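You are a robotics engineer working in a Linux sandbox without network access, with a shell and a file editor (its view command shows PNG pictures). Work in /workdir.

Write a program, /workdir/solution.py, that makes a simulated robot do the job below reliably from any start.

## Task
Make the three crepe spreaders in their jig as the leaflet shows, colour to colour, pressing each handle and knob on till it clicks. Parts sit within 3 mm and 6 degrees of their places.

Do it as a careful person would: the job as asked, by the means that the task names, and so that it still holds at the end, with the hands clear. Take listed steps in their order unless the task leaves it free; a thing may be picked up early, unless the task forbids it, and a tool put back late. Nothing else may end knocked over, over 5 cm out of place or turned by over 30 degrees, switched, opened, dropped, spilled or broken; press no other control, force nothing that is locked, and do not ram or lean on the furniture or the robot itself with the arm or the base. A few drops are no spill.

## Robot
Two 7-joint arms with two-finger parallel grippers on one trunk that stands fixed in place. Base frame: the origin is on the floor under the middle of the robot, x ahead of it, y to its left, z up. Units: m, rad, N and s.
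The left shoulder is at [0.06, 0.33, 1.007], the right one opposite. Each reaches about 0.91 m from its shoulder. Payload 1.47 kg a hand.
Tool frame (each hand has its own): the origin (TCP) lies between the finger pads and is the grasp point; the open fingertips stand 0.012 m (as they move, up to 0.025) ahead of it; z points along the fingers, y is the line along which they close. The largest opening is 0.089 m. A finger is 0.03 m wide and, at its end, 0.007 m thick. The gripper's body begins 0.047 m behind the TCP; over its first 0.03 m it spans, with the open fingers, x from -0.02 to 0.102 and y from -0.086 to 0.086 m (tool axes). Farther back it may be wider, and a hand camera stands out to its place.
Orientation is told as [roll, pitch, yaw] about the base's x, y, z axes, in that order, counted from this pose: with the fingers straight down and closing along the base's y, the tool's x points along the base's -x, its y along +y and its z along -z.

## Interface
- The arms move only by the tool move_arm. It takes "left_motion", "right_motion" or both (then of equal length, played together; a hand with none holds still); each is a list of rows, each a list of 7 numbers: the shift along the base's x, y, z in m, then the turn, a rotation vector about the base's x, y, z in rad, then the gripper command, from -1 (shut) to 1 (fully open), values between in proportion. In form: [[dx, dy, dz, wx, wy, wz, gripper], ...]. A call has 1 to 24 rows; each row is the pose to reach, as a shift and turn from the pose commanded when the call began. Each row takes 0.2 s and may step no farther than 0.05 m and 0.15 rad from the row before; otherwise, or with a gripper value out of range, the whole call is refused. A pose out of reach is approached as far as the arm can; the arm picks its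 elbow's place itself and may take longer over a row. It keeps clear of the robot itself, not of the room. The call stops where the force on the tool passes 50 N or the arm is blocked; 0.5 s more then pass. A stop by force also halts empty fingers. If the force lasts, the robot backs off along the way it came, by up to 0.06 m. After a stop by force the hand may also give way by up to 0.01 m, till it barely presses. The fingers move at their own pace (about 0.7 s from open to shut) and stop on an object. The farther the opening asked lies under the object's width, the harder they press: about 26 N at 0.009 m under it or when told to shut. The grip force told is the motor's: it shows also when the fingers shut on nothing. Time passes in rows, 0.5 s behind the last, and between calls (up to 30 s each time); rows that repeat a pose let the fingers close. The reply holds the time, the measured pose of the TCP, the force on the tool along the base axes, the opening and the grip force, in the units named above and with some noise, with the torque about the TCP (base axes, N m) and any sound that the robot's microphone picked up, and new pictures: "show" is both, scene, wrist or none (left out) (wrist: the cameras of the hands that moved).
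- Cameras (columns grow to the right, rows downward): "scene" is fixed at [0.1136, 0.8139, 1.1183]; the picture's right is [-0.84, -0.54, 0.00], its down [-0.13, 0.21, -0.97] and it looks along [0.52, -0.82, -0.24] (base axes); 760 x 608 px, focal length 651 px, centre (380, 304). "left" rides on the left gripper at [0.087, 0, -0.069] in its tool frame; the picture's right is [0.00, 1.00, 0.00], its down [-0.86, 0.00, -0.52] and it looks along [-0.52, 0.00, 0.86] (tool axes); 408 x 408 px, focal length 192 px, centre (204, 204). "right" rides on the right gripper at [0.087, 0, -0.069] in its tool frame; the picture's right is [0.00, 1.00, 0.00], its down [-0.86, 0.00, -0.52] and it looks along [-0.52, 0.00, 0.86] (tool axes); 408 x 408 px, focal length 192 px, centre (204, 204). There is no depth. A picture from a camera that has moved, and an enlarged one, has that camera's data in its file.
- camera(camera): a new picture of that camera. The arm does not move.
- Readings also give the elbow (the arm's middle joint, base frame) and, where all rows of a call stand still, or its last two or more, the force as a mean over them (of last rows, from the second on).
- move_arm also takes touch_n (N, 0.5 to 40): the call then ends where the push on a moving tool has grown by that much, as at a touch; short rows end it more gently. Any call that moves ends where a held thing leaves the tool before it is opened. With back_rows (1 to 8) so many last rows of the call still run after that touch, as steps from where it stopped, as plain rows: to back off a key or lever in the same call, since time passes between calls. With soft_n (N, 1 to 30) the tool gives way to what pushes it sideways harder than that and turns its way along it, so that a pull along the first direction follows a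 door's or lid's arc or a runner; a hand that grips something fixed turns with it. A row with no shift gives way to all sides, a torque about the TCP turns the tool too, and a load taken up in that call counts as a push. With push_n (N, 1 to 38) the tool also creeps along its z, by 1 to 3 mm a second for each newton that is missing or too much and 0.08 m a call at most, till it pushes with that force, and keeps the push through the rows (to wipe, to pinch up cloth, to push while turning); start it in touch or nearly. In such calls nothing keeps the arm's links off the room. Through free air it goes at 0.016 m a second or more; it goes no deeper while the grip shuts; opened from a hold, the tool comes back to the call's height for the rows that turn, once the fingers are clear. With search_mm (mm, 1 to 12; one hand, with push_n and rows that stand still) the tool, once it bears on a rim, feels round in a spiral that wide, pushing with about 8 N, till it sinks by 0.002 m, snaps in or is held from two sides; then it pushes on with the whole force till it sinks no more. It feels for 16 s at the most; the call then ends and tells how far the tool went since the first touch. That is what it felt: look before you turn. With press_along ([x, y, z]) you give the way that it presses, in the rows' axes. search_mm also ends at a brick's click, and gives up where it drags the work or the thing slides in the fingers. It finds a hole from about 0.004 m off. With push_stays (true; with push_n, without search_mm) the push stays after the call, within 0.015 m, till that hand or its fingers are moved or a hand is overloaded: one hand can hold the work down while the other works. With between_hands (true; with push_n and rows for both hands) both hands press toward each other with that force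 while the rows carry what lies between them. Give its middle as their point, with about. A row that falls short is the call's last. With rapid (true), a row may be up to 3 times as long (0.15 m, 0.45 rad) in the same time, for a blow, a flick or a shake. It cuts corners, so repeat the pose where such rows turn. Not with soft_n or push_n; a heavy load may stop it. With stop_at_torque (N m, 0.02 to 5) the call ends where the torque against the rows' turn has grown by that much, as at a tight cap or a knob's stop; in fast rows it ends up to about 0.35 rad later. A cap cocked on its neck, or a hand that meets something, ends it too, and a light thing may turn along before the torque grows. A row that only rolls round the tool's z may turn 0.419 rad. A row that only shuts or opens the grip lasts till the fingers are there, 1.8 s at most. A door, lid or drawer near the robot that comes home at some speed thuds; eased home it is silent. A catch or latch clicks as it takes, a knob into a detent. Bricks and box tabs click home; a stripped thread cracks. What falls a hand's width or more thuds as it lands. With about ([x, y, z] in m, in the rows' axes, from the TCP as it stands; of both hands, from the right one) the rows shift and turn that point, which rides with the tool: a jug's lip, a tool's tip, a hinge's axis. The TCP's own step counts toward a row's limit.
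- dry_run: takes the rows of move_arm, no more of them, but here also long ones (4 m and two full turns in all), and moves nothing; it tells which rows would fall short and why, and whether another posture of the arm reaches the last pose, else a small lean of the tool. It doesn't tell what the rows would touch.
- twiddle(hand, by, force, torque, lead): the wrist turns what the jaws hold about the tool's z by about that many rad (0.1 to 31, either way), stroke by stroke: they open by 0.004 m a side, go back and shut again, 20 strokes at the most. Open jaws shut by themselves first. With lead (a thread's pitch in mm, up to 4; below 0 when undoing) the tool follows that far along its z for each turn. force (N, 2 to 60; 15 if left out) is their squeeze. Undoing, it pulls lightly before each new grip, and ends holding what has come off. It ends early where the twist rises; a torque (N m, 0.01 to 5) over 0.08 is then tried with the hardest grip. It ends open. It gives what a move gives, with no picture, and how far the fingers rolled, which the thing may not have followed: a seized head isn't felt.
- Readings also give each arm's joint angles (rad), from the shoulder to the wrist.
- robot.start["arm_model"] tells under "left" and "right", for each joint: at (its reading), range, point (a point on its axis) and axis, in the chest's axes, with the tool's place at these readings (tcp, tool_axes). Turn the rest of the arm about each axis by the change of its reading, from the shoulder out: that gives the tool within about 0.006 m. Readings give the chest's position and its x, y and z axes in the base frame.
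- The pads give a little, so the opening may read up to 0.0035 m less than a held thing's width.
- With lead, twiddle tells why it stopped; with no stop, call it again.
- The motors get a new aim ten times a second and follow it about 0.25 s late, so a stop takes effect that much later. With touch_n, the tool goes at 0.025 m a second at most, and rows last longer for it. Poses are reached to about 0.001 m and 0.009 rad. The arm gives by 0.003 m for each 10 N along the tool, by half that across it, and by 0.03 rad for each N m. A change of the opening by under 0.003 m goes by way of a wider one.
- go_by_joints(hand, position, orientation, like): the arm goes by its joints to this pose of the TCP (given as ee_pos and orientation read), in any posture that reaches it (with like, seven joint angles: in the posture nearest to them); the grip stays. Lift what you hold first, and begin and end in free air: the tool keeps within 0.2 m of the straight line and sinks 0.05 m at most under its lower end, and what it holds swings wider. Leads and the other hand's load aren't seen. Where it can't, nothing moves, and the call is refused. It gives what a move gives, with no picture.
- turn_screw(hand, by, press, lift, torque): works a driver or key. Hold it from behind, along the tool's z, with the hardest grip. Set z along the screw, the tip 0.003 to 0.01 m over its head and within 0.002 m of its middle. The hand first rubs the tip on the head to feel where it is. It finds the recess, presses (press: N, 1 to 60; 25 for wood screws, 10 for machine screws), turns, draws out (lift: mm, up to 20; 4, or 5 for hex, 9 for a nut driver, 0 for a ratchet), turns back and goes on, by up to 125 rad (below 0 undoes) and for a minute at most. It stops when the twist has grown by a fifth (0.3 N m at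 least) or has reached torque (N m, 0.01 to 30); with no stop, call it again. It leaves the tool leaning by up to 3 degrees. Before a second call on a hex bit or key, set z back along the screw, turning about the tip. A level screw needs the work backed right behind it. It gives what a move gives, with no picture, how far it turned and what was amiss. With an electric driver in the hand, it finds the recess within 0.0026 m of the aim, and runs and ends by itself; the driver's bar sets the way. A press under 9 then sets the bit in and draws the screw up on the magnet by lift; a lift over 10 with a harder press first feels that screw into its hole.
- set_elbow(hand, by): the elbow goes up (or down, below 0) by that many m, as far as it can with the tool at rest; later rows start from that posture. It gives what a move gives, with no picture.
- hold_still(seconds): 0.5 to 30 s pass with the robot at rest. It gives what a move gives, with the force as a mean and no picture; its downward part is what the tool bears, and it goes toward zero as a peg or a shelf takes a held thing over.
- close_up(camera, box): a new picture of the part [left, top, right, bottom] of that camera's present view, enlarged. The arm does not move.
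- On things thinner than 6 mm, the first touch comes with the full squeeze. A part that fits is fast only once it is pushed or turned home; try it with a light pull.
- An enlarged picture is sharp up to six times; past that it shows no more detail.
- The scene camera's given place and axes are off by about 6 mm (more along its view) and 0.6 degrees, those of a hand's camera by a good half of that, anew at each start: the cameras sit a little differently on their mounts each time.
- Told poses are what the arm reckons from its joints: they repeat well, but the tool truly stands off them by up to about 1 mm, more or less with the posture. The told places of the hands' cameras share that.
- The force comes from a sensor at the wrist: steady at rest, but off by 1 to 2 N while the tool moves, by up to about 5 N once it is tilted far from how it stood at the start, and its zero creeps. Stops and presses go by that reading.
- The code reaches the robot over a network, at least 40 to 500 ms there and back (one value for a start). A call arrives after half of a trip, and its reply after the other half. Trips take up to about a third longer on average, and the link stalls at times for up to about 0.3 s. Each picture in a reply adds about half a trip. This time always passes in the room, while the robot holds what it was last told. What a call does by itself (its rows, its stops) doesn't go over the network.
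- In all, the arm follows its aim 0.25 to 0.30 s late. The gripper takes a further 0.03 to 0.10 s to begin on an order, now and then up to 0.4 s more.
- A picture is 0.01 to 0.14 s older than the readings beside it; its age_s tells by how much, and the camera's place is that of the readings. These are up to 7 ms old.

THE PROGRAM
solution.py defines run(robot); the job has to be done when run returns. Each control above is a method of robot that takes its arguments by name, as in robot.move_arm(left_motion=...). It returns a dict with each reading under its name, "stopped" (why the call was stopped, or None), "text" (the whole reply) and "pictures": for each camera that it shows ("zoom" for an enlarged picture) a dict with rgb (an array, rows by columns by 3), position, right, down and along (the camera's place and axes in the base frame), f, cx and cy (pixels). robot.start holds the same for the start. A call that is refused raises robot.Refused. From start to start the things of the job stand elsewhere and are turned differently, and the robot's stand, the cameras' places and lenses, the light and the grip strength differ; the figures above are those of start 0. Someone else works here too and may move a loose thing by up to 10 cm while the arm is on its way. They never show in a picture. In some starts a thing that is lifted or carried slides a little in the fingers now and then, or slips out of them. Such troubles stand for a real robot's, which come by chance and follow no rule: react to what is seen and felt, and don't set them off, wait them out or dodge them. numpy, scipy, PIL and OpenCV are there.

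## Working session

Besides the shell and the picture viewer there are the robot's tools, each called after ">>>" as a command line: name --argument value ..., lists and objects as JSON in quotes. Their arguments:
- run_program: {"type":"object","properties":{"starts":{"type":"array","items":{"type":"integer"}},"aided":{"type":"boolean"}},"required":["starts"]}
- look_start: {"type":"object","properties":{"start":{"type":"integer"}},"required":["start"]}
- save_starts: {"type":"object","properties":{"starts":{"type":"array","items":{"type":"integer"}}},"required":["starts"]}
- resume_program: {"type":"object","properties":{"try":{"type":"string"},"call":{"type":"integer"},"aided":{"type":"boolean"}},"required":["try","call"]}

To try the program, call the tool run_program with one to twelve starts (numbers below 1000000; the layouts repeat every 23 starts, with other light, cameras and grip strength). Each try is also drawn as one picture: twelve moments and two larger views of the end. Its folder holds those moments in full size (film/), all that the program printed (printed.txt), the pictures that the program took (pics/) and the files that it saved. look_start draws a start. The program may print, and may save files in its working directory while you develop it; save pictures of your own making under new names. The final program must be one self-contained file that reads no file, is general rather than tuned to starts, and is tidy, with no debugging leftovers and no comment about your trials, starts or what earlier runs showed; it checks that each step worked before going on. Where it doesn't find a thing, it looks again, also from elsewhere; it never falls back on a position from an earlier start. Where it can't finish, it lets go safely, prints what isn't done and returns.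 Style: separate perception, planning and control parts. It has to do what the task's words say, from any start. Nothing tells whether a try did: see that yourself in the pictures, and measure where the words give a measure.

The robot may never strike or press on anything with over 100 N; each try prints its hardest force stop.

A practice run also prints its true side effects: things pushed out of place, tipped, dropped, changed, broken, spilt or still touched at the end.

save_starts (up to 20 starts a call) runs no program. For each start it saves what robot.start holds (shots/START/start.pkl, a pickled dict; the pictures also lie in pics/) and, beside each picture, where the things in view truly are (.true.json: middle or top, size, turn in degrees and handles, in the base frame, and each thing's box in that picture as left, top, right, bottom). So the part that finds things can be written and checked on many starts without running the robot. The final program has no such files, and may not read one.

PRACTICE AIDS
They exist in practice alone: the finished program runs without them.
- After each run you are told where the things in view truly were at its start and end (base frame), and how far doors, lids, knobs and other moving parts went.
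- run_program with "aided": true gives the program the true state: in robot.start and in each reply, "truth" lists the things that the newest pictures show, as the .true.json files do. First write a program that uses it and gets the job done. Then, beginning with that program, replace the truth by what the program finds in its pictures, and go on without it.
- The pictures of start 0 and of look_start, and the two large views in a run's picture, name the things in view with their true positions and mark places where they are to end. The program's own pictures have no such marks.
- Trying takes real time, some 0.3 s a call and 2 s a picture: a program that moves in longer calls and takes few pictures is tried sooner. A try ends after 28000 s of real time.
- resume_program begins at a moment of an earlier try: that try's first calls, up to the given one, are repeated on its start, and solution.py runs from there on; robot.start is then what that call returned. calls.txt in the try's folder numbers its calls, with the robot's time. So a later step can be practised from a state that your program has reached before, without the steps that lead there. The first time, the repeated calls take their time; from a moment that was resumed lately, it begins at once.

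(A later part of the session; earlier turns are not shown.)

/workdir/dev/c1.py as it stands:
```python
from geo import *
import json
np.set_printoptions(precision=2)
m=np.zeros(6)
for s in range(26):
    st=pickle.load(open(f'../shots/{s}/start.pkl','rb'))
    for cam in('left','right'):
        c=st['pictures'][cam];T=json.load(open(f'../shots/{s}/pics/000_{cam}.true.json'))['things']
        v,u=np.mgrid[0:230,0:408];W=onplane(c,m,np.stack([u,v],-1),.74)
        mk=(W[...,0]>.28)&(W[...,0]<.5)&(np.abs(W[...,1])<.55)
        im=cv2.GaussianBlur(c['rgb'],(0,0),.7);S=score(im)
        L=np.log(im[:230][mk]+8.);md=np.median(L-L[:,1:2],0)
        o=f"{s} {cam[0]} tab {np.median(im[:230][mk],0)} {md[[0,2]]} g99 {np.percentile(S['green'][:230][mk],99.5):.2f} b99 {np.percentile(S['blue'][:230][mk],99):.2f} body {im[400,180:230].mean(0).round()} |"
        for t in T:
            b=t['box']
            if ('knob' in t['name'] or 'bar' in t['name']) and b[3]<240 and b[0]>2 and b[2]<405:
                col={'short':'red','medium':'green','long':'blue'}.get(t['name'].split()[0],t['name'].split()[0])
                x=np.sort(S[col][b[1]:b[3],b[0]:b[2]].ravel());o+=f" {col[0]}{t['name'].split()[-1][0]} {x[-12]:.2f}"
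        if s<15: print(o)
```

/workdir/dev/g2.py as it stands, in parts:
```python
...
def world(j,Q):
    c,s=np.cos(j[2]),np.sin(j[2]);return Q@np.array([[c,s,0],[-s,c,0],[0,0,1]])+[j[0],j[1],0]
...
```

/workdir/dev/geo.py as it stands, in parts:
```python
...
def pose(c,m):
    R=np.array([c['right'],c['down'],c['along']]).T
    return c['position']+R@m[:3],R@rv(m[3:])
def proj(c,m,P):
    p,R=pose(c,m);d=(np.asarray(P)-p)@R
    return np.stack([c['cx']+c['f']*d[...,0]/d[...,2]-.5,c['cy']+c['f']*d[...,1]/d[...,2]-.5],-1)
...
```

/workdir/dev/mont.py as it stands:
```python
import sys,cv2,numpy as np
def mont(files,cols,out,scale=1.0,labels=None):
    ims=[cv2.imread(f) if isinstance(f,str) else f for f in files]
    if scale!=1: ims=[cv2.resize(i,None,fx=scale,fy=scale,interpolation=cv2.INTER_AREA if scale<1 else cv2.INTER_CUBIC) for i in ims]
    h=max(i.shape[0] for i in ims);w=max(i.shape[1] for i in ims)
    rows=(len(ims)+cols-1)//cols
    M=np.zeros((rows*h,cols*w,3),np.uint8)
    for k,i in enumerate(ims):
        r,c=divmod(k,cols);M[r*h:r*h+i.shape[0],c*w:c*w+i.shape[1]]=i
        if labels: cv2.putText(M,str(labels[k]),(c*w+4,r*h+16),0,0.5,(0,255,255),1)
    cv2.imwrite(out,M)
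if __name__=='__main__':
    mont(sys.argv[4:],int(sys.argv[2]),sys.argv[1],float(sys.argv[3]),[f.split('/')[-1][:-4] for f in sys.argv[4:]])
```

```bash
cd /workdir/dev; sed -i "s/b=t\['box'\]/b=t.get('box',[0,0,999,999])/" c1.py; python3 c1.py
```

```text
0 l tab [ 91. 103.  84.] [-0.1  -0.18] g99 0.16 b99 -0.14 body [179. 170. 154.] | gb 0.17 bk 0.42
0 r tab [111. 129. 109.] [-0.13 -0.16] g99 0.18 b99 -0.13 body [185. 181. 162.] |
1 l tab [125. 141. 123.] [-0.11 -0.13] g99 0.14 b99 -0.09 body [165. 156. 144.] | gb 0.16 bb -0.09
1 r tab [157. 164. 143.] [-0.05 -0.13] g99 0.13 b99 -0.11 body [207. 196. 182.] | rk 0.95
2 l tab [108. 122. 113.] [-0.1  -0.07] g99 0.10 b99 -0.04 body [168. 161. 162.] | rb 0.81 gb 0.17
2 r tab [110. 131. 123.] [-0.15 -0.06] g99 0.10 b99 -0.03 body [171. 173. 172.] | rk 0.90 bk 0.56
3 l tab [100. 120. 106.] [-0.17 -0.12] g99 0.14 b99 -0.10 body [178. 177. 168.] | gb 0.55 rk 0.88 gk 0.58
3 r tab [102. 120. 106.] [-0.14 -0.12] g99 0.15 b99 -0.09 body [163. 160. 151.] | rk 0.91 gk 0.59 bk 0.48
4 l tab [113. 127. 103.] [-0.1  -0.19] g99 0.14 b99 -0.16 body [185. 170. 151.] | bb -0.02 rk 0.91 bk 0.43
4 r tab [118. 132. 109.] [-0.1  -0.17] g99 0.16 b99 -0.13 body [184. 175. 158.] | rk 0.88 bk 0.47
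5 l tab [122. 142. 121.] [-0.14 -0.14] g99 0.16 b99 -0.12 body [192. 184. 171.] | rb 0.28 gb 0.23 gk 0.59 bk 0.48
5 r tab [132. 148. 125.] [-0.09 -0.16] g99 0.16 b99 -0.13 body [203. 193. 176.] | gk 0.56 bk 0.45
6 l tab [118. 130. 111.] [-0.1  -0.15] g99 0.14 b99 -0.12 body [169. 162. 147.] | gb 0.13 bb 0.29
6 r tab [149. 163. 144.] [-0.08 -0.13] g99 0.13 b99 -0.10 body [213. 201. 187.] | bb 0.14 rk 0.90 gk 0.60
7 l tab [ 98. 116. 110.] [-0.16 -0.06] g99 0.11 b99 -0.03 body [117. 121. 119.] | rb 0.35 gb 0.37 rk 0.92 gk 0.51
7 r tab [ 92. 114. 109.] [-0.19 -0.04] g99 0.09 b99 -0.02 body [149. 152. 155.] | rb 0.28 rk 0.90 gk 0.50
8 l tab [116. 137. 118.] [-0.15 -0.13] g99 0.16 b99 -0.10 body [177. 174. 161.] | rb 0.48 gb 0.60 bb 0.48
8 r tab [108. 123. 102.] [-0.1  -0.17] g99 0.18 b99 -0.13 body [164. 158. 144.] | gb 0.43 rk 0.92 bk 0.46
9 l tab [115. 139. 125.] [-0.17 -0.1 ] g99 0.13 b99 -0.08 body [174. 172. 165.] | gb 0.37 gk 0.54
9 r tab [101. 118. 105.] [-0.13 -0.11] g99 0.14 b99 -0.08 body [176. 172. 164.] | gb 0.28 rk 0.91 gk 0.53
10 l tab [111. 131. 119.] [-0.15 -0.09] g99 0.11 b99 -0.04 body [156. 155. 150.] | gb 0.16 bb 0.22
10 r tab [141. 159. 144.] [-0.1 -0.1] g99 0.13 b99 -0.07 body [166. 160. 151.] | gb 0.24 bk 0.47
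11 l tab [123. 140. 125.] [-0.11 -0.11] g99 0.13 b99 -0.08 body [178. 170. 163.] | gb 0.27 rk 0.89 gk 0.57
11 r tab [126. 140. 126.] [-0.09 -0.1 ] g99 0.13 b99 -0.07 body [168. 160. 154.] | rk 0.91 gk 0.53
12 l tab [109. 136. 129.] [-0.21 -0.05] g99 0.09 b99 -0.01 body [136. 144. 144.] | gb 0.25 bb 0.44 gk 0.48
12 r tab [129. 144. 133.] [-0.09 -0.08] g99 0.11 b99 -0.05 body [178. 171. 168.] | bb 0.20 gk 0.52 bk 0.49
13 l tab [127. 146. 134.] [-0.13 -0.08] g99 0.10 b99 -0.04 body [190. 187. 184.] | rb 0.49 gb 0.32 rk 0.90 gk 0.53
13 r tab [120. 138. 124.] [-0.12 -0.09] g99 0.12 b99 -0.06 body [165. 164. 157.] | rk 0.94 bk 0.50
14 l tab [ 93. 112.  98.] [-0.17 -0.11] g99 0.14 b99 -0.08 body [146. 148. 142.] | gb 0.33 rk 0.92
14 r tab [ 90. 106.  94.] [-0.15 -0.11] g99 0.35 b99 -0.08 body [109. 113. 105.] | rk 0.97 gk 0.59
```

```bash
cd /workdir/dev; cat > g3.py <<'E'
from geo import *
from mont import mont
m=np.load('mR.npy')
P=pickle.load(open('../runs/005_start0/pics.pkl','rb'));P6=pickle.load(open('../runs/006_start0/pics.pkl','rb'))
def side(c,m,C,hw,z0,z1,res):
    p,R=pose(c,m);d=np.array([C[0]-p[0],C[1]-p[1],0]);d/=np.linalg.norm(d);r=np.array([d[1],-d[0],0])
    g=np.arange(-hw,hw,res);z=np.arange(z1,z0,-res)
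    Q=np.array([C[0],C[1],0])+g[None,:,None]*r+z[:,None,None]*np.array([0,0,1])
    uv=proj(c,m,Q).astype(np.float32);return cv2.remap(c['rgb'],uv[...,0],uv[...,1],cv2.INTER_CUBIC)[:,:,::-1].copy()
def grid(im,res):
    for k in range(0,im.shape[0],int(round(.001/res))): im[k,:(14 if k%int(round(.005/res))==0 else 6)]=255
    for k in range(0,im.shape[1],int(round(.001/res))): im[:(14 if k%int(round(.005/res))==0 else 6),k]=255
    return im
z=np.zeros(6);res=.0001
print(P['hs']['f'],P['hs']['position'])
ims=[]
for C,top in(((.616,-.428),.892),((.631,-.329),.912),((.624,-.378),.932)):
    ims.append(grid(side(P['hs'],z,C,.02,top-.065,top+.015,res),res))
ims.append(grid(side(P['ks'],z,(.448,-.226),.025,.72,.80,res),res))
ims.append(grid(side(P6['hos_blue'],z,(.639,.012),.025,.735,.815,res),res))
cv2.imwrite('m1.png',np.hstack([i[:800] for i in ims]))
E
python3 g3.py
```

```text
3959.4 [0.1136 0.8139 1.1183]
```

View /workdir/dev/m1.png

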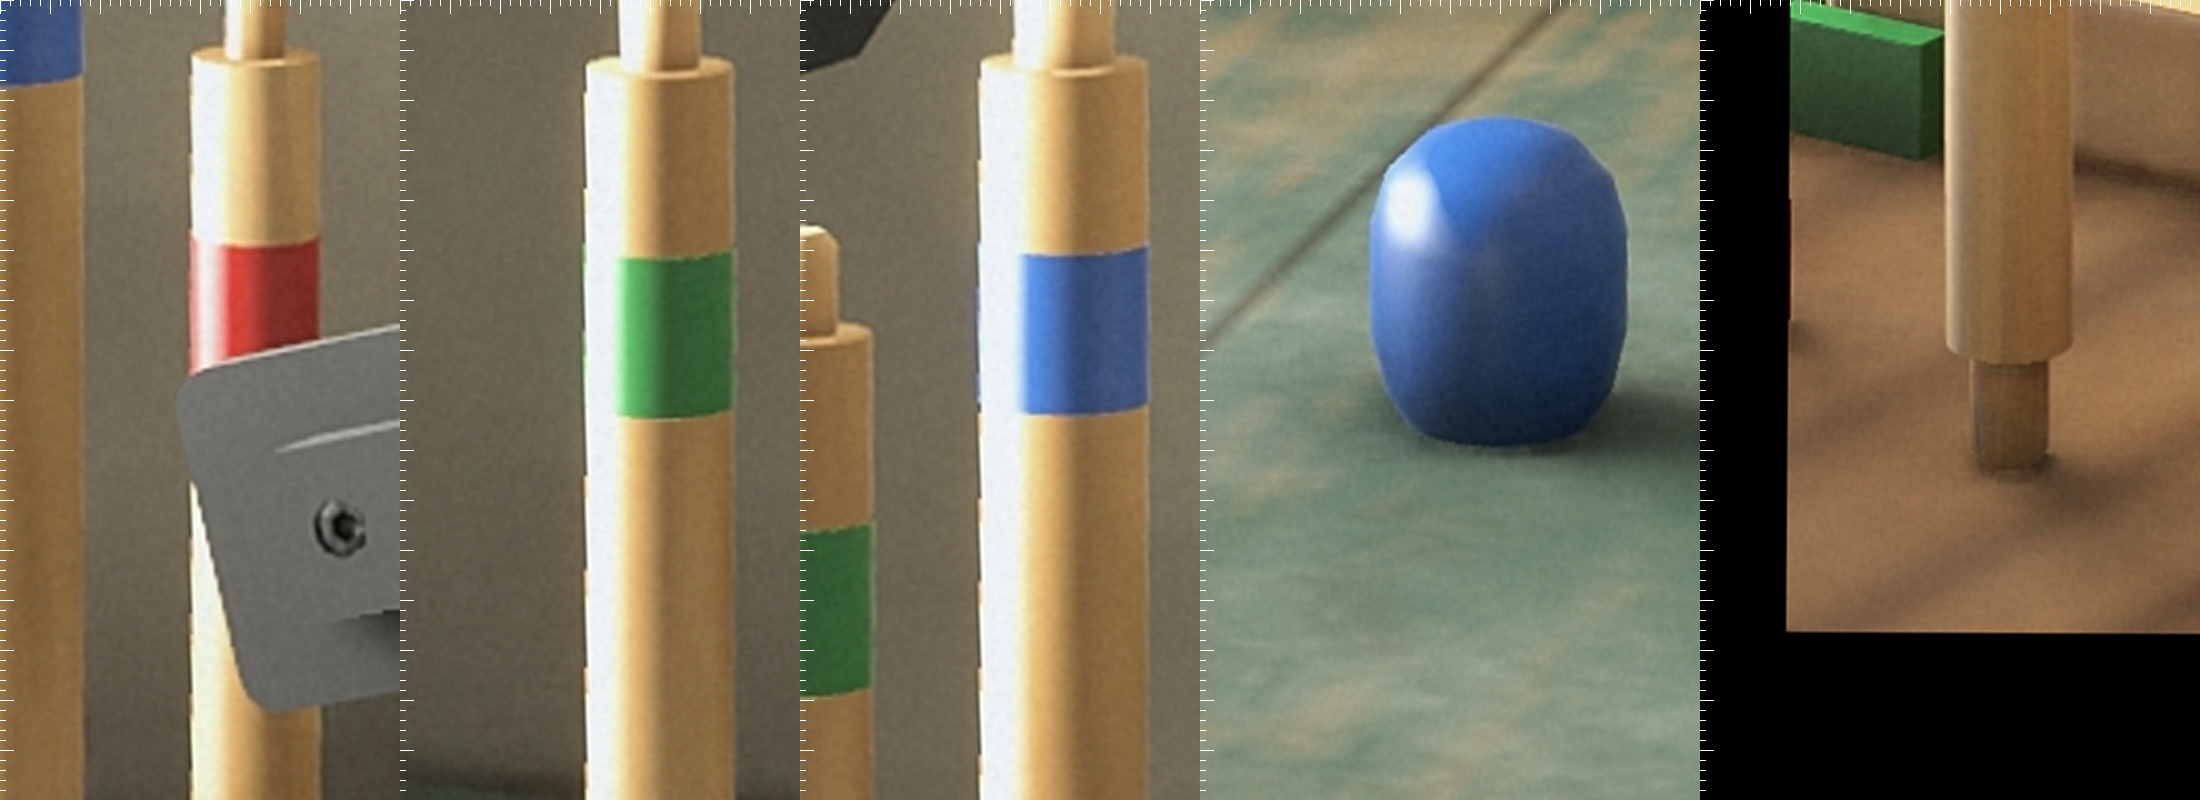

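```bash
mkdir -p /workdir/src; cd /workdir/src; cat > a_head.py <<'E'
"""Assemble three crepe spreaders in their jig: first the bars, then the handles, then the knobs.

Parts of the program:
  shapes      what the things look like and how much room they take
  perception  finds the things in the hand cameras' pictures and fits their outlines
  planning    chooses grasps and clear paths with a model of the arms
  control     moves the hands, and checks every step by sight, force and sound

Poses are 4 x 4 matrices in the base frame. Units: m, rad, N.
"""
from collections import namedtuple
from itertools import product

import cv2
import numpy as np
from scipy.optimize import least_squares
from scipy.spatial.transform import Rotation

# ======================================================================================
# Geometry
# ======================================================================================

X, Y, Z = np.eye(3)


def turn(vector):
    """Rotation matrix of a rotation vector."""
    return cv2.Rodrigues(np.asarray(vector, float))[0]


def turn_vector(matrix):
    return Rotation.from_matrix(matrix).as_rotvec()


def pose(position=(0, 0, 0), rotation=None):
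    result = np.eye(4)
    result[:3, 3] = position
    if rotation is not None:
        result[:3, :3] = rotation
    return result


def inverse(frame):
    return pose(-frame[:3, 3] @ frame[:3, :3], frame[:3, :3].T)


def carry(frame, points):
    """Points given in a frame, told in that frame's parent."""
    return np.asarray(points) @ frame[:3, :3].T + frame[:3, 3]


def shifted(frame, shift):
    return pose(frame[:3, 3] + shift, frame[:3, :3])


def unit(vectors):
    return vectors / (np.linalg.norm(vectors, axis=-1, keepdims=True) + 1e-12)


def wrap(angle):
    return (angle + np.pi) % (2 * np.pi) - np.pi


def heading_of(vector):
    return np.arctan2(vector[1], vector[0])


def angle_between(a, b):
    return float(np.arccos(np.clip(unit(a) @ unit(b), -1, 1)))


def shortest_turn(a, b):
    """The smallest rotation that takes direction a to direction b."""
    return turn(unit(np.cross(a, b)) * angle_between(a, b))


def ramp(value, low, high):
    return np.clip((value - low) / (high - low), 0, 1)


class Boxes:
    """A set of turned boxes, each a frame and three half sizes."""

    def __init__(self, boxes):
        boxes = list(boxes)
        frames = np.array([frame for frame, _ in boxes]).reshape(-1, 4, 4)
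        self.half = np.array([half for _, half in boxes]).reshape(-1, 3)
        self.axes = frames[:, :3, :3].transpose(1, 0, 2).reshape(3, -1)
        self.offset = np.einsum('bi,bij->bj', frames[:, :3, 3], frames[:, :3, :3])

    def local(self, points):
        return (points @ self.axes).reshape(len(points), -1, 3) - self.offset

    def distance(self, points):
        """Signed distance of each point from the nearest box."""
        if not len(self.half):
            return np.ones(len(points))
        over = np.abs(self.local(points)) - self.half
        outside = np.sqrt(np.square(np.maximum(over, 0)).sum(-1))
        return (outside + np.minimum(over.max(-1), 0)).min(1)

    def hide(self, eye, points):
        """Whether a box lies between the eye and each point."""
        if not len(self.half) or not len(points):
            return np.zeros(len(points), bool)
        start = self.local(eye[None])
        way = self.local(points + 0.002 * unit(eye - points)) - start + 1e-12
        a, b = (-self.half - start) / way, (self.half - start) / way
        enter, leave = np.minimum(a, b).max(-1), np.maximum(a, b).min(-1)
        return ((enter < leave) & (enter < 1) & (leave > 0)).any(1)


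def box(low, high):
    low, high = np.minimum(low, high), np.maximum(low, high)
    return pose((low + high) / 2), (high - low) / 2


def placed(frame, boxes):
    return [(frame @ inner, half) for inner, half in boxes]


E
cat > b_shapes.py <<'E'
# ======================================================================================
# Shapes
#
# A part's z points up when it is assembled, and its origin is where it meets the part
# below: the middle of a bar's top, a handle's lower shoulder, a knob's base.
# ======================================================================================

RED, GREEN, BLUE, WOOD, DARK = range(5)
COLOURS = {RED: 'red', GREEN: 'green', BLUE: 'blue'}

TABLE = 0.74
BOARD = 0.012
BOARD_HALF = (0.115, 0.135)
CRADLE_TOP = 0.026
SLOT = {RED: 0.085, GREEN: 0.0, BLUE: -0.085}
STAND_HALF = (0.08, 0.03)
STAND_TOP = 0.022
LEAFLET_WIDTH, LEAFLET_HEIGHT, LEAFLET_LEAN = 0.427, 0.295, 0.43

BAR_WIDTH, BAR_HEIGHT = 0.022, 0.020
BAR_LENGTH = {RED: 0.12, GREEN: 0.15, BLUE: 0.18}
HOLE_RADIUS = {RED: 0.0041, GREEN: 0.0051, BLUE: 0.0061}
DOT_RADIUS, DOT_INSET = 0.0055, 0.014

HANDLE_LENGTH = {RED: 0.12, GREEN: 0.14, BLUE: 0.16}
HANDLE_RADIUS = {RED: 0.0065, GREEN: 0.0075, BLUE: 0.0085}
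TENON, PEG = 0.012, 0.010
BAND = (0.034, 0.018)

KNOB_PROFILE = ((0.0, 0.0085), (0.0045, 0.0115), (0.011, 0.013), (0.018, 0.013),
                (0.0235, 0.011), (0.0275, 0.007), (0.029, 0.002))
KNOB_RADIUS, KNOB_HEIGHT, KNOB_MIDDLE = 0.013, 0.029, 0.0145

FINGER_WIDTH, FULL_OPENING = 0.03, 0.0888

Ring = namedtuple('Ring', 'points tangent inward facing paint')


class Shape:
    """What is known of a thing before it is seen, in its own frame.

    pieces   convex point sets with their paint; together they give the outline
    rings    painted or drilled circles on the surface
    band     (low z, high z, paint) of a stretch of the outline with another paint
    anchors  (point, paint): the middles of its patches of colour
    probes   (x, y, z, radius, paint): points for a quick test of a guessed pose
    boxes    the room it takes as an obstacle
    balls    (x, y, z, radius): the room it takes when it is carried
    """

    def __init__(self, pieces=(), rings=(), band=None, anchors=(), probes=(), boxes=(), balls=()):
        self.pieces, self.rings, self.band = list(pieces), list(rings), band
        self.anchors = [(np.array(point, float), paint) for point, paint in anchors]
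        self.probes = np.array(probes, float).reshape(-1, 5)
        self.boxes = list(boxes)
        self.balls = np.array(balls, float).reshape(-1, 4)


def spokes(count):
    angles = np.arange(count) * 2 * np.pi / count
    return np.column_stack([np.cos(angles), np.sin(angles), np.zeros(count)])


def lathe(profile):
    return np.vstack([spokes(48) * radius + Z * z for z, radius in profile])


def flat_ring(centre, radius, paint, facing=Z):
    out = spokes(24)
    return Ring(out * radius + centre, np.cross(Z, out), -out, np.tile(facing, (24, 1)), paint)


def round_ring(z, radius, inward, paint):
    out = spokes(48)
    return Ring(out * radius + Z * z, np.cross(Z, out), np.tile(inward, (48, 1)), out, paint)


def bar_shape(colour):
    half = np.array([BAR_LENGTH[colour], BAR_WIDTH, BAR_HEIGHT]) / 2
    middle, edge = -Z * half[2], 0.002
    ball = unit(np.array([d for d in product((0, 1, 2), repeat=3) if any(d)], float))
    body = np.vstack([(half - edge + edge * ball) * signs for signs in product((-1, 1), repeat=3)])
    dots = [X * side * (half[0] - DOT_INSET) for side in (-1, 1)]
    spine = np.linspace(0.014, half[0] - 0.026, 4)
    return Shape(
        pieces=[(body + middle, WOOD)],
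        rings=[flat_ring(dot, DOT_RADIUS, colour) for dot in dots]
        + [flat_ring(-0.0015 * Z, HOLE_RADIUS[colour], DARK)],
        anchors=[(dots[1], colour)],
        probes=[(*dot, 0, colour) for dot in dots for _ in range(4)]
        + [(side * x, 0, -0.006, 0.012, WOOD) for x in spine for side in (-1, 1)],
        boxes=[(pose(middle), half)],
        balls=[(x, y, z, 0.005) for x in np.linspace(0.004 - half[0], half[0] - 0.004, 19)
               for y in (-0.0065, 0.0065) for z in (-0.015, -0.005)])


def handle_shape(colour):
    length, radius = HANDLE_LENGTH[colour], HANDLE_RADIUS[colour]
    tenon, peg = radius - 0.0027, radius - 0.0035
    low, high = length - BAND[0], length - BAND[1]
    spine = [*np.linspace(0.005, low - 0.008, 10), length - 0.011, length - 0.005]
    return Shape(
        pieces=[(lathe([(0, radius), (length, radius)]), WOOD),
                (lathe([(-TENON, tenon - 0.001), (0.0015 - TENON, tenon), (0, tenon)]), WOOD),
                (lathe([(length, peg), (length + PEG - 0.0015, peg), (length + PEG, peg - 0.001)]), WOOD)],
        rings=[round_ring(low, radius, Z, colour), round_ring(high, radius, -Z, colour)],
        band=(low, high, colour),
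        anchors=[(Z * (low + high) / 2, colour)],
        probes=[(0, 0, z, radius, WOOD) for z in spine]
        + [(0, 0, z, 0, colour) for z in np.linspace(low + 0.004, high - 0.004, 3)],
        boxes=[box((-radius, -radius, -TENON), (radius, radius, length + PEG))],
        balls=[(0, 0, z, radius) for z in np.linspace(radius, length + PEG - radius, 16)]
        + [(0, 0, tenon - TENON, tenon)])


def knob_shape(colour):
    return Shape(
        pieces=[(lathe(KNOB_PROFILE), colour)],
        anchors=[(Z * KNOB_MIDDLE, colour)],
        probes=[(*(0.008 * spoke + Z * KNOB_MIDDLE), 0, colour) for spoke in spokes(8)],
        boxes=[box((-0.012, -0.012, 0), (0.012, 0.012, KNOB_HEIGHT))],
        balls=[(0, 0, z, KNOB_RADIUS) for z in (KNOB_RADIUS, KNOB_HEIGHT - KNOB_RADIUS)])


def jig_shape():
    """A board with a U-shaped cradle for each end of each bar; origin on the table, x along the bars."""
    pieces, anchors, probes = [], [], []
    boxes = [box((-BOARD_HALF[0], -BOARD_HALF[1], 0), (*BOARD_HALF, BOARD))]
    width, side_wall, end_wall, depth, chamfer = 0.0187, 0.007, 0.0087, 0.0293, 0.0025

    def section(wall):
        return [(0, BOARD), (0, CRADLE_TOP), (wall - chamfer, CRADLE_TOP),
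                (wall, CRADLE_TOP - chamfer), (wall, BOARD)]

    for colour, end in product(COLOURS, (-1, 1)):
        x, y = BAR_LENGTH[colour] / 2 + 0.0093, SLOT[colour]
        walls = [[(end * (x - d), y + side * width, z) for side in (-1, 1) for d, z in section(end_wall)]]
        walls += [[(end * (x - e), y + side * (width - d), z)
                   for e in (end_wall, depth) for d, z in section(side_wall)] for side in (-1, 1)]
        for wall in map(np.array, walls):
            pieces.append((wall, colour))
            boxes.append(box(wall.min(0), wall.max(0)))
            probes.append((*wall.mean(0), 0, colour))
        anchors.append(((end * (x - 0.012), y, 0.021), colour))
    return Shape(pieces=pieces, anchors=anchors, probes=probes, boxes=boxes)


def leaflet_shape():
    """A card that leans back along x; origin in the middle of its lower edge."""
    face = pose(rotation=turn(Y * LEAFLET_LEAN))
    card = box((-0.002, -LEAFLET_WIDTH / 2, 0), (0.03, LEAFLET_WIDTH / 2, LEAFLET_HEIGHT))
    foot = box((0.02, -LEAFLET_WIDTH / 2, 0), (0.16, LEAFLET_WIDTH / 2, 0.03))
    return Shape(boxes=placed(face, [card]) + [foot])


def stand_shape():
    return Shape(boxes=[box((-STAND_HALF[0], -STAND_HALF[1], 0), (*STAND_HALF, STAND_TOP))])


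def fingertip(opening):
    """How far the fingertips stand ahead of the TCP."""
    return float(np.interp(opening, (0, 0.022, 0.044, 0.066, 0.089), (0.0245, 0.0245, 0.023, 0.019, 0.012)))


def gripper_boxes(opening):
    """The parts of a gripper that its own camera sees, in the tool frame."""
    inner, tip = opening / 2 - 0.0007, fingertip(opening)
    boxes = [box((-0.026, -0.052, -0.09), (0.029, 0.052, -0.046))]
    for side in (-1, 1):
        boxes.append(box((-0.016, side * inner, tip - 0.04), (0.016, side * (inner + 0.013), tip + 0.001)))
        boxes.append(box((-0.013, side * (inner + 0.002), -0.05), (0.013, side * (inner + 0.05), tip - 0.034)))
    return boxes


def gripper_balls(opening):
    """Balls that fill a gripper, in the tool frame: those of the fingers, and all others."""
    inner, tip = opening / 2, fingertip(opening)
    knuckle = 0.052 + 0.42 * opening
    fingers, body = [], []
    for side in (-1, 1):
        fingers += [(x, side * (inner + 0.0035), tip - z, 0.0035)
                    for x in np.linspace(-0.0115, 0.0115, 5) for z in (0.0035, 0.01, 0.018, 0.027, 0.036)]
        fingers += [(x, side * (inner + 0.008), tip - z, 0.005) for x in (-0.004, 0.004) for z in (0.012, 0.022, 0.032)]
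        body += [(0, side * y, z, 0.01) for y, z in np.linspace(
            (inner + 0.012, tip - 0.043), (knuckle - 0.01, tip - 0.072), 4)]
    body += [(0, y, -0.07, 0.026) for y in (-0.028, -0.01, 0.01, 0.028)]
    body += [(x, y, -0.057, 0.011) for x in (-0.015, 0.015) for y in (-0.04, -0.02, 0, 0.02, 0.04)]
    body += [(0, y, z, 0.036) for y in (-0.016, 0.016) for z in (-0.095, -0.125)]
    body += [(0, 0, -0.165, 0.045), (0, 0.045, -0.165, 0.014), (0, -0.045, -0.165, 0.014), (0, 0, -0.205, 0.046)]
    body += [(-0.05, y, z, 0.016) for y in (-0.009, 0.009) for z in (-0.09, -0.11)]
    body += [(0.092, 0, -0.08, 0.023), (0.07, 0, -0.098, 0.01), (0.05, 0, -0.112, 0.01)]
    return np.array(fingers), np.array(body)


class Thing:
    """A thing on the table, and where it was last seen (None if that isn't known)."""

    def __init__(self, kind, shape, colour=None):
        self.kind, self.shape, self.colour = kind, shape, colour
        self.pose = None
        self.fitted = False

    def __str__(self):
        return self.kind if self.colour is None else f'{COLOURS[self.colour]} {self.kind}'

    @property
    def middle(self):
        """The middle of the thing in its own frame."""
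        return self.shape.boxes[0][0][:3, 3]

    @property
    def width(self):
        return {'bar': BAR_WIDTH, 'handle': 2 * HANDLE_RADIUS[self.colour], 'knob': 2 * KNOB_RADIUS}[self.kind]


class World:
    def __init__(self):
        self.jig = Thing('jig', jig_shape())
        self.leaflet = Thing('leaflet', leaflet_shape())
        self.stand = Thing('stand', stand_shape())
        self.bars = {c: Thing('bar', bar_shape(c), c) for c in COLOURS}
        self.handles = {c: Thing('handle', handle_shape(c), c) for c in COLOURS}
        self.knobs = {c: Thing('knob', knob_shape(c), c) for c in COLOURS}
        self.parts = [*self.bars.values(), *self.handles.values(), *self.knobs.values()]

    def boxes(self, without=()):
        return [item for thing in (self.jig, self.leaflet, self.stand, *self.parts)
                if thing.pose is not None and thing not in without
                for item in placed(thing.pose, thing.shape.boxes)]

    def base_of(self, part):
        """The thing that a part is fitted to."""
        return {'bar': self.jig, 'handle': self.bars[part.colour], 'knob': self.handles[part.colour]}[part.kind]

    def seat(self, part):
        """Where a part belongs, given where the thing below it is."""
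        offset = {'bar': (0, SLOT[part.colour], BOARD + BAR_HEIGHT), 'handle': (0, 0, 0),
                  'knob': (0, 0, HANDLE_LENGTH[part.colour])}[part.kind]
        return self.base_of(part).pose @ pose(offset)


E
cat > c_percept.py <<'E'
# ======================================================================================
# Perception
# ======================================================================================

Edges = namedtuple('Edges', 'view points normals pixels found paint scale')
Fit = namedtuple('Fit', 'pose support painted count spread')

# Spreads (three shifts, three turns) that hold a fit near its first guess.
RESTING = (0.02, 0.02, 0.0005, 0.003, 0.003, 0.3)
STANDING = (0.02, 0.02, 0.0005, 0.01, 0.01, 0.3)
LOOSE = (0.02, 0.02, 0.01, 0.3, 0.3, 0.3)

COARSE = (0.007, 0.004, 0.002, 0.001)
FINE = (0.003, 0.0015, 0.001)


def chroma(rgb):
    """How red, green and blue a colour is, whatever its brightness; then how wooden."""
    r, g, b = np.moveaxis(np.log(rgb + 8.0), -1, 0)
    red = r - g - 0.7 * np.maximum(g - b, 0) - np.maximum(b - g, 0)
    wood = ramp(r - b, 0.08, 0.25) * ramp(r - g, -0.08, 0.0) * (1 - ramp(red, 0.25, 0.45))
    return np.stack([red, g - np.maximum(r, b), b - np.maximum(r, g), wood], -1).astype(np.float32)


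FAINT = np.array([0.10, 0.05, -0.12])
VIVID = np.array([0.45, 0.32, 0.20])


def sample(image, pixels):
    """Values of an image at pixel positions, given as an array of n x m x 2."""
    pixels = np.clip(pixels, -5, 5000).astype(np.float32)
    return np.concatenate([cv2.remap(image, pixels[k:k + 30000], None, cv2.INTER_LINEAR,
                                     borderMode=cv2.BORDER_REPLICATE) for k in range(0, len(pixels), 30000)])


class Lens:
    """How a hand's camera truly sits on its mount: a shift and a turn in the camera's axes."""

    def __init__(self):
        self.error = np.zeros(6)


class View:
    """A picture from a hand's camera, with the pose and opening of that hand."""

    def __init__(self, picture, lens, tool, opening):
        self.rgb = np.asarray(picture['rgb'], np.float32)
        self.size = np.array(self.rgb.shape[1::-1])
        axes = np.column_stack([picture['right'], picture['down'], picture['along']])
        self.told = pose(picture['position'], turn(turn_vector(axes)))
        self.focal = picture['f']
        self.centre = np.array([picture['cx'], picture['cy']]) - 0.5
        self.lens, self.tool = lens, tool
        self.gripper = placed(tool, gripper_boxes(opening))
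        self.soft = cv2.GaussianBlur(self.rgb, (0, 0), 0.7)
        self.chroma = chroma(self.soft)

    @property
    def pose(self):
        return self.told @ pose(self.lens.error[:3], turn(self.lens.error[3:]))

    def project(self, points):
        """Pixels and depths of points."""
        local = carry(inverse(self.pose), points)
        depth = np.maximum(local[..., 2], 0.005)
        return local[..., :2] / depth[..., None] * self.focal + self.centre, depth

    def rays(self, pixels):
        flat = (np.asarray(pixels, float) - self.centre) / self.focal
        return unit(np.concatenate([flat, np.ones_like(flat[..., :1])], -1)) @ self.pose[:3, :3].T

    def within(self, pixels, border=2):
        return ((pixels >= border) & (pixels <= self.size - 1 - border)).all(-1)

    def sees(self, points, boxes):
        pixels, depth = self.project(points)
        return self.within(pixels) & (depth > 0.02) & ~Boxes(self.gripper + boxes).hide(self.pose[:3, 3], points)

    def patches(self, paint):
        """Middles of the patches of one colour: vivid ones, and faint spots on wood."""
        level = self.chroma[..., paint]
        wooden = cv2.blur(self.chroma[..., WOOD], (9, 9)) > 0.35
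        spots = (level > FAINT[paint]) & (level - cv2.blur(level, (11, 11)) > 0.12) & wooden
        found = []
        for mask, least in ((level > VIVID[paint], 6), (spots, 3)):
            _, _, stats, middles = cv2.connectedComponentsWithStats(mask.astype(np.uint8))
            for k in 1 + np.argsort(-stats[1:, 4])[:25]:
                if stats[k, 4] >= least and all(np.hypot(*(middles[k] - other)) > 2 for other in found):
                    found.append(middles[k])
        return np.array(found).reshape(-1, 2)


# ---- Fitting a shape's outline to the pictures ---------------------------------------

def outline(shape, at, view):
    """Points of the shape's outline and rings in a view, with outward picture normals and paint."""
    hulls = []
    for corners, paint in shape.pieces:
        pixels, depth = view.project(carry(at, corners))
        order = cv2.convexHull(pixels.astype(np.float32), returnPoints=False)[:, 0]
        a, b = order, np.roll(order, -1)
        side = pixels[b] - pixels[a]
        normal = unit(side[:, ::-1] * (1, -1))
        normal *= np.sign(np.sum(normal * (pixels[a] - pixels[a].mean(0))))
        ends = np.cumsum(np.linalg.norm(side, axis=1)) + 1e-9
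        count = int(np.clip(ends[-1] / 3, 12, 160))
        marks = (np.arange(count) + 0.5) * ends[-1] / count
        k = np.searchsorted(ends, marks)
        share = 1 - (ends[k] - marks) / (np.linalg.norm(side[k], axis=1) + 1e-9)
        share = share * depth[a[k]] / (share * depth[a[k]] + (1 - share) * depth[b[k]])
        points = corners[a[k]] + share[:, None] * (corners[b[k]] - corners[a[k]])
        hulls.append((points, normal[k], np.full(count, paint), normal, np.sum(normal * pixels[a], 1)))
    points, normals, paints = (np.concatenate([hull[k] for hull in hulls]) for k in range(3))
    beyond = view.project(carry(at, points))[0] + 1.5 * normals
    free = ~np.any([(beyond @ normal.T < limit).all(1) for *_, normal, limit in hulls], 0)
    if shape.band:
        paints[(points[:, 2] > shape.band[0]) & (points[:, 2] < shape.band[1])] = shape.band[2]
    groups = [(points[free], normals[free], paints[free])]
    eye = carry(inverse(at), view.pose[:3, 3])
    for ring in shape.rings:
        here, along, inside = (view.project(carry(at, ring.points + 1e-4 * way))[0]
                               for way in (0, ring.tangent, ring.inward))
        normal = unit((along - here)[:, ::-1] * (1, -1))
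        normal *= -np.sign(np.sum(normal * (inside - here), 1))[:, None]
        shown = np.sum(unit(eye - ring.points) * ring.facing, 1) > 0.25
        groups.append((ring.points[shown], normal[shown], np.full(shown.sum(), ring.paint)))
    return tuple(np.concatenate(column) for column in zip(*groups))


def trace(shape, at, view, reach, blockers):
    """Look across the expected outline, as far as reach, for the edges in the picture."""
    points, normals, paint = outline(shape, at, view)
    pixels, depth = view.project(carry(at, points))
    shown = view.within(pixels, 4) & (depth > 0.02) & ~blockers.hide(view.pose[:3, 3], carry(at, points))
    if not shown.any():
        return None
    points, normals, paint, pixels = points[shown], normals[shown], paint[shown], pixels[shown]
    scale = view.focal / depth[shown]
    span = np.clip(reach * scale, 1.5, 40)
    steps = np.arange(-np.ceil(span.max()) - 3, np.ceil(span.max()) + 3.1, 0.5)
    line = pixels[:, None] + steps[None, :, None] * normals[:, None]
    aside = (normals[:, ::-1] * (0.8, -0.8))[:, None]
    colours = sum(sample(view.rgb, line + k * aside) for k in (-1, 0, 1)) / 3
    slope = np.zeros(colours.shape[:2])
    slope[:, 1:-1] = np.linalg.norm(colours[:, 2:] - colours[:, :-2], axis=-1)
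    inner, outer, offsets = colours[:, :-8], colours[:, 8:], steps[4:-4]
    rows, column = np.arange(len(points)), np.minimum(paint, WOOD)
    level_in, level_out = chroma(inner)[rows, :, column], chroma(outer)[rows, :, column]
    light_in, light_out = inner.sum(-1) + 30, outer.sum(-1) + 30
    contrast = np.abs(inner - outer).sum(-1) / (light_in + light_out)
    faint = FAINT[np.minimum(paint, BLUE)][:, None]
    gate = np.select(
        [paint[:, None] == WOOD, paint[:, None] == DARK],
        [level_in * ramp(contrast, 0.025, 0.07), ramp(light_out / light_in, 1.1, 1.4)],
        ramp(level_in - level_out, 0.08, 0.25) * ramp(level_in, faint - 0.1, faint + 0.1))
    near = np.exp(-0.7 * (offsets / span[:, None]) ** 2) * (np.abs(offsets) <= span[:, None])
    peak = (slope[:, 4:-4] >= slope[:, 3:-5]) & (slope[:, 4:-4] >= slope[:, 5:-3])
    merit = np.sqrt(slope[:, 4:-4]) * gate * near * peak * (gate > 0.4)
    best = merit.argmax(1)
    window = best[:, None] + np.arange(2, 7)
    weights = slope[rows[:, None], window] ** 3 + 1e-9
    offset = (steps[window] * weights).sum(1) / weights.sum(1)
    return Edges(view, points, normals, pixels + offset[:, None] * normals, merit[rows, best] > 0.8, paint, scale)


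def misfit(edges, at):
    """How many pixels each outline point lies outside the edge that was found for it."""
    return np.sum((edges.view.project(carry(at, edges.points))[0] - edges.pixels) * edges.normals, 1)


def fit(shape, guess, views, spread, boxes=(), reaches=COARSE, axes=np.eye(3), pivot=(0, 0, 0)):
    """The pose near a guess at which the shape's outline lies best on the pictures' edges.

    spread tells how far the pivot may shift along, and the shape turn about, the given axes.
    """
    blockers = [Boxes(view.gripper + list(boxes)) for view in views]
    basis = np.kron(np.eye(2), axes)
    stiffness = basis @ np.diag(1 / np.square(spread)) @ basis.T
    at = guess.copy()
    for reach in reaches:
        traced = [trace(shape, at, view, reach, hidden) for view, hidden in zip(views, blockers)]
        traced = [edges for edges in traced if edges]
        if not traced:
            return Fit(guess, 0.0, 0.0, 0, np.array(spread))
        for _ in range(3):
            centre = carry(at, pivot)
            strayed = np.r_[centre - carry(guess, pivot), turn_vector(at[:3, :3] @ guess[:3, :3].T)]
            hessian, pull = stiffness.copy(), stiffness @ strayed
            for edges in traced:
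                camera, points = edges.view.pose, carry(at, edges.points)
                local = carry(inverse(camera), points)
                slant = -np.sum(edges.normals * local[:, :2], 1) / local[:, 2]
                push = np.column_stack([edges.normals, slant]) @ camera[:3, :3].T * edges.scale[:, None]
                jacobian = np.hstack([push, np.cross(points - centre, push)])
                error = misfit(edges, at)
                noise = 0.8 + 0.0003 * edges.scale
                weight = edges.found / noise ** 2 / (1 + (error / (0.3 + 0.25 * reach * edges.scale)) ** 2)
                hessian += jacobian.T @ (jacobian * weight[:, None])
                pull += jacobian.T @ (weight * error)
            step = -np.linalg.solve(hessian, pull)
            at = pose(centre + step[:3], turn(step[3:])) @ pose(-centre) @ at
    good = np.concatenate([e.found & (np.abs(misfit(e, at)) < 0.6 + 0.0005 * e.scale) for e in traced])
    painted = np.concatenate([e.paint < WOOD for e in traced])
    doubt = np.sqrt(np.diag(basis.T @ np.linalg.inv(hessian) @ basis))
    return Fit(at, good.mean(), good[painted].sum() / (painted.sum() + 2), int(good.sum()), doubt)


def calibrate(lens, views, jig, boxes):
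    """Find how a camera sits on its mount from several views of the jig; gives the jig's pose."""
    at = jig.pose
    for reach in (0.008, 0.004, 0.002, 0.001):
        traced = [trace(jig.shape, at, view, reach, Boxes(view.gripper + boxes)) for view in views]
        traced = [edges for edges in traced if edges]

        def errors(values, start=at):
            lens.error = values[:6]
            moved = start @ pose((*values[6:8], 0), turn(Z * values[8]))
            prior = values / np.repeat((0.004, 0.008, 0.05), 3)
            return np.concatenate([(misfit(e, moved) / e.scale)[e.found] / 0.001 for e in traced] + [prior])

        values = least_squares(errors, np.r_[lens.error, 0, 0, 0], loss='soft_l1', f_scale=0.3, x_scale=0.001).x
        lens.error = values[:6]
        at = at @ pose((*values[6:8], 0), turn(Z * values[8]))
    return at


# ---- Finding things ------------------------------------------------------------------

def likeness(shape, poses, view):
    """A quick score, 0 to 1, for each of many poses: do the probes fall on the right paint?"""
    probes, paint = shape.probes, shape.probes[:, 4].astype(int)
    points = np.einsum('nij,kj->nki', poses[:, :3, :3], probes[:, :3]) + poses[:, None, :3, 3]
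    pixels, depth = view.project(points)
    level = sample(view.chroma, pixels)[:, np.arange(len(paint)), paint]
    column = np.minimum(paint, BLUE)
    score = np.where(paint == WOOD, level, ramp(level, FAINT[column] - 0.1, VIVID[column]))
    rod = probes[:, 3] > 0
    if rod.any():
        along = unit(pixels[:, rod][:, -1] - pixels[:, rod][:, 0])
        across = (along[:, ::-1] * (1, -1))[:, None]
        radius = (probes[rod, 3] * view.focal / depth[:, rod])[..., None]
        contrast = 0
        for side in (-1, 1):
            inner, outer = (sample(view.soft, pixels[:, rod] + side * across * reach)
                            for reach in (0.55 * radius, 1.3 * radius + 1))
            contrast += ramp(np.abs(inner - outer).sum(-1) / (inner + outer + 20).sum(-1), 0.02, 0.15)
        score[:, rod] *= 0.3 + 0.35 * contrast
    return np.where(view.within(pixels), score, 0.2).mean(1)


def distinct(poses, scores, points, apart, count):
    """The best poses that put the given points at clearly different places."""
    places = np.einsum('nij,kj->nki', poses[:, :3, :3], points) + poses[:, None, :3, 3]
    scores, chosen = scores.copy(), []
    while len(chosen) < count and scores.max() > 0.3:
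        k = scores.argmax()
        chosen.append(poses[k])
        scores[np.linalg.norm(places - places[k], axis=-1).max(1) < apart] = 0
    return chosen


def guesses(shape, view, attitudes, boxes, count):
    """Likely poses that put one of the shape's anchors on a patch of its colour.

    attitudes are poses with the rotations and heights to try.
    """
    eye, blockers, poses = view.pose[:3, 3], Boxes(view.gripper + boxes), []
    rays = {paint: view.rays(view.patches(paint)) for paint in {paint for _, paint in shape.anchors}}
    for anchor, paint in shape.anchors:
        offset = attitudes[:, :3, :3] @ anchor
        drop = attitudes[:, 2, 3] + offset[:, 2] - eye[2]
        for ray in rays[paint]:
            if ray[2] > -0.2 or drop.max() > -0.02:
                continue
            spots = eye + ray * (drop / ray[2])[:, None]
            if not blockers.hide(eye, spots[[drop.argmax()]] - 0.008 * ray)[0]:
                moved = attitudes.copy()
                moved[:, :3, 3] = spots - offset
                poses.append(moved)
    if not poses:
        return []
    poses = np.concatenate(poses)
    return distinct(poses, likeness(shape, poses, view), shape.probes[:, :3], 0.012, count)


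def convincing(found):
    return found is not None and found.support > 0.55 and found.painted > 0.55 and found.count >= 12


def merit(found):
    return (found.support + found.painted) * found.count / (found.count + 10)


def search(thing, views, attitudes, spread, boxes, count=4):
    """The best fit of a thing anywhere in the views, or None."""
    fits = [fit(thing.shape, guess, [view], spread, boxes, pivot=thing.middle)
            for view in views for guess in guesses(thing.shape, view, attitudes, boxes, count)]
    fits = sorted(filter(convincing, fits), key=merit, reverse=True)[:4]
    if len(views) > 1:
        fits = [fit(thing.shape, found.pose, views, spread, boxes, pivot=thing.middle) for found in fits]
    return max(filter(convincing, fits), key=merit, default=None)


def headings(count, attitude):
    return np.array([pose(rotation=turn(Z * 2 * np.pi * k / count)) @ attitude for k in range(count)])


def find_upright(thing, views, world):
    """Find a thing the right way up, on the table or in the stand."""
    height, count, spread = {
        'jig': (0, 120, RESTING), 'bar': (BAR_HEIGHT, 180, RESTING),
        'handle': (STAND_TOP, 1, STANDING), 'knob': (0, 1, RESTING)}[thing.kind]
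    return search(thing, views, headings(count, pose(Z * (TABLE + height))), spread, world.boxes(without=[thing]))


def find_leaflet(views):
    """The leaflet's pose from its pale edges against the table, or None."""
    up, half = turn(Y * LEAFLET_LEAN) @ Z, LEAFLET_WIDTH / 2
    inner = [Y * y + 0.008 * up for y in np.linspace(0.01 - half, half - 0.01, 14)]
    outer = [Y * y - 0.01 * X for y in np.linspace(0.01 - half, half - 0.01, 14)]
    for side, height in product((-1, 1), (0.01, 0.03, 0.05, 0.07)):
        inner.append(Y * side * (half - 0.008) + height * up)
        outer.append(Y * side * (half + 0.01) + height * up)

    def score(x, y, yaw):
        places = np.stack(np.meshgrid(x, y, [TABLE]), -1).reshape(-1, 1, 3)
        total, seen = 0, 3
        for view in views:
            a, b = (view.project(places + np.array(points) @ turn(Z * yaw).T)[0] for points in (inner, outer))
            paper, table = np.log(sample(view.soft, a) + 8), np.log(sample(view.soft, b) + 8)
            pale = 1 - ramp(np.ptp(paper, axis=-1), 0.3, 0.45)
            shown = view.within(a) & view.within(b)
            total = total + (shown * pale * np.clip(paper[..., 0] - table[..., 0], -0.1, 0.4) / 0.4).sum(1)
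            seen = seen + shown.sum(1)
        k = np.argmax(total / seen)
        return (total / seen)[k], *places[k, 0, :2], yaw

    _, x, y, yaw = max(score(np.arange(0.68, 1.0, 0.008), np.arange(-0.5, 0.65, 0.015), yaw)
                       for yaw in np.arange(-0.45, 0.46, 0.045))
    near = np.arange(-0.016, 0.017, 0.002)
    best, x, y, yaw = max(score(x + near, y + near, yaw + more) for more in np.arange(-0.04, 0.041, 0.01))
    return pose((x, y, TABLE), turn(Z * yaw)) if best > 0.5 else None


E
cd ../dev; cat > load.py <<'E'
import glob,pickle,json,sys,time
for _f in sorted(glob.glob('/workdir/src/[a-y]_*.py')): exec(compile(open(_f).read(),_f,'exec'))
sys.path.insert(0,'/workdir/dev')
from mont import mont
np.set_printoptions(precision=4,suppress=True,linewidth=200)
_s=pickle.load(open('/workdir/shots/0/start.pkl','rb'))
_R0=np.diag([-1.,1,-1])
def tool_of(r,side): return pose(r[side+'_ee_pos'],Rotation.from_euler('xyz',r[side+'_orientation']).as_matrix()@_R0)
def told(p): return pose(p['position'],turn(turn_vector(np.column_stack([p['right'],p['down'],p['along']]))))
_M=inverse(tool_of(_s,'left'))@told(_s['pictures']['left'])
def mkview(p,lens,w=0.0888): return View(p,lens,told(p)@inverse(_M),w)
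def draw(view,items,k=2,boxes=(),reach=.001):
    im=cv2.resize(view.rgb[:,:,::-1].astype(np.uint8),None,fx=k,fy=k,interpolation=cv2.INTER_CUBIC)
    for shape,at in items:
        e=trace(shape,at,view,reach,Boxes(view.gripper+list(boxes)))
        if e is None: continue
        px=view.project(carry(at,e.points))[0];g=e.found&(np.abs(misfit(e,at))<0.6+0.0005*e.scale)
        for p,o in zip(px,g): cv2.circle(im,tuple(int(round(x)) for x in (p+.5)*k-.5),1,(255,255,0) if o else (255,0,255),-1)
    return im
def fs(f): return 'None' if f is None else f"p={f.pose[:3,3]} z={f.pose[:3,2].round(3)} yaw={np.degrees(heading_of(f.pose[:3,0])):.1f} sup={f.support:.2f} pnt={f.painted:.2f} n={f.count} sd={(f.spread*1000).round(2)}"
E
cat > p1.py <<'E'
exec(open('load.py').read())
print(_M)
P=pickle.load(open('../runs/005_start0/pics.pkl','rb'))
LL,LR=Lens(),Lens();w=World()
V=[mkview(P['sl'],LL),mkview(P['sr'],LR)]
t=time.time();w.leaflet.pose=find_leaflet(V[:1]);print(w.leaflet.pose[:3,3],heading_of(w.leaflet.pose[:3,0]),time.time()-t)
t=time.time();f=find_upright(w.jig,V[1:],w);print('jig',fs(f),time.time()-t);w.jig.pose=f.pose
t=time.time();J=[mkview(P[f'jig{i}'],LR) for i in range(4)]
w.jig.pose=calibrate(LR,J+V[1:],w.jig,[]);print(LR.error,w.jig.pose[:3,3],heading_of(w.jig.pose[:3,0]),time.time()-t)
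LL.error=np.load('mL.npy')
for th in w.parts:
    t=time.time();f=find_upright(th,V,w);print(th,fs(f),round(time.time()-t,2))
    if f: th.pose=f.pose
mont([draw(v,[(t.shape,t.pose) for t in w.parts+[w.jig] if t.pose is not None]) for v in V],2,'m1.png')
E
python3 p1.py
```

```text
[[-0.0011 -0.8565 -0.5161  0.0872]
 [ 1.     -0.0011 -0.0004  0.0004]
 [-0.0002 -0.5161  0.8565 -0.0694]
 [ 0.      0.      0.      1.    ]]
[0.83  0.218 0.74 ] 0.0 0.49736690521240234
jig p=[ 0.6436 -0.0731  0.7401] z=[-0. -0.  1.] yaw=-0.4 sup=0.88 pnt=0.87 n=167 sd=[0.37 0.3  0.45 2.69 2.77 2.64] 0.32268834114074707
[-0.001  -0.0001 -0.0015 -0.0056  0.0064 -0.0072] [ 0.6394 -0.074   0.74  ] -0.0007686621603764978 0.28186607360839844
red bar p=[0.7685 0.2312 0.76  ] z=[ 0. -0.  1.] yaw=-83.0 sup=0.98 pnt=0.96 n=127 sd=[0.44 0.33 0.46 2.98 2.99 7.66] 0.27
green bar p=[0.4455 0.1069 0.7604] z=[-0. -0.  1.] yaw=-114.6 sup=0.97 pnt=0.98 n=225 sd=[0.21 0.27 0.32 2.86 2.96 4.18] 0.34
blue bar p=[0.6649 0.1733 0.7603] z=[0. 0. 1.] yaw=51.3 sup=0.94 pnt=0.89 n=192 sd=[0.32 0.27 0.35 2.86 2.91 3.91] 0.23
red handle p=[ 0.6163 -0.4273  0.762 ] z=[-0.003  0.005  1.   ] yaw=-0.9 sup=0.72 pnt=0.71 n=61 sd=[  0.5    0.55   0.5    8.06   7.46 294.48] 0.16
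green handle p=[ 0.6311 -0.3283  0.762 ] z=[-0.006  0.004  1.   ] yaw=2.1 sup=0.84 pnt=0.82 n=71 sd=[  0.56   0.37   0.5    5.59   7.52 290.68] 0.15
blue handle p=[ 0.6237 -0.3775  0.762 ] z=[-0.003  0.002  1.   ] yaw=4.5 sup=0.82 pnt=0.83 n=83 sd=[  0.54   0.47   0.5    5.92   6.43 286.14] 0.17
red knob p=[ 0.5185 -0.3807  0.74  ] z=[-0. -0.  1.] yaw=0.5 sup=0.92 pnt=0.80 n=12 sd=[  1.11   0.97   0.5    3.     3.   292.44] 0.07
green knob None 0.07
blue knob p=[ 0.4463 -0.2249  0.74  ] z=[-0. -0.  1.] yaw=-16.2 sup=1.00 pnt=0.87 n=13 sd=[  0.9    0.96   0.5    3.     3.   164.05] 0.07
```

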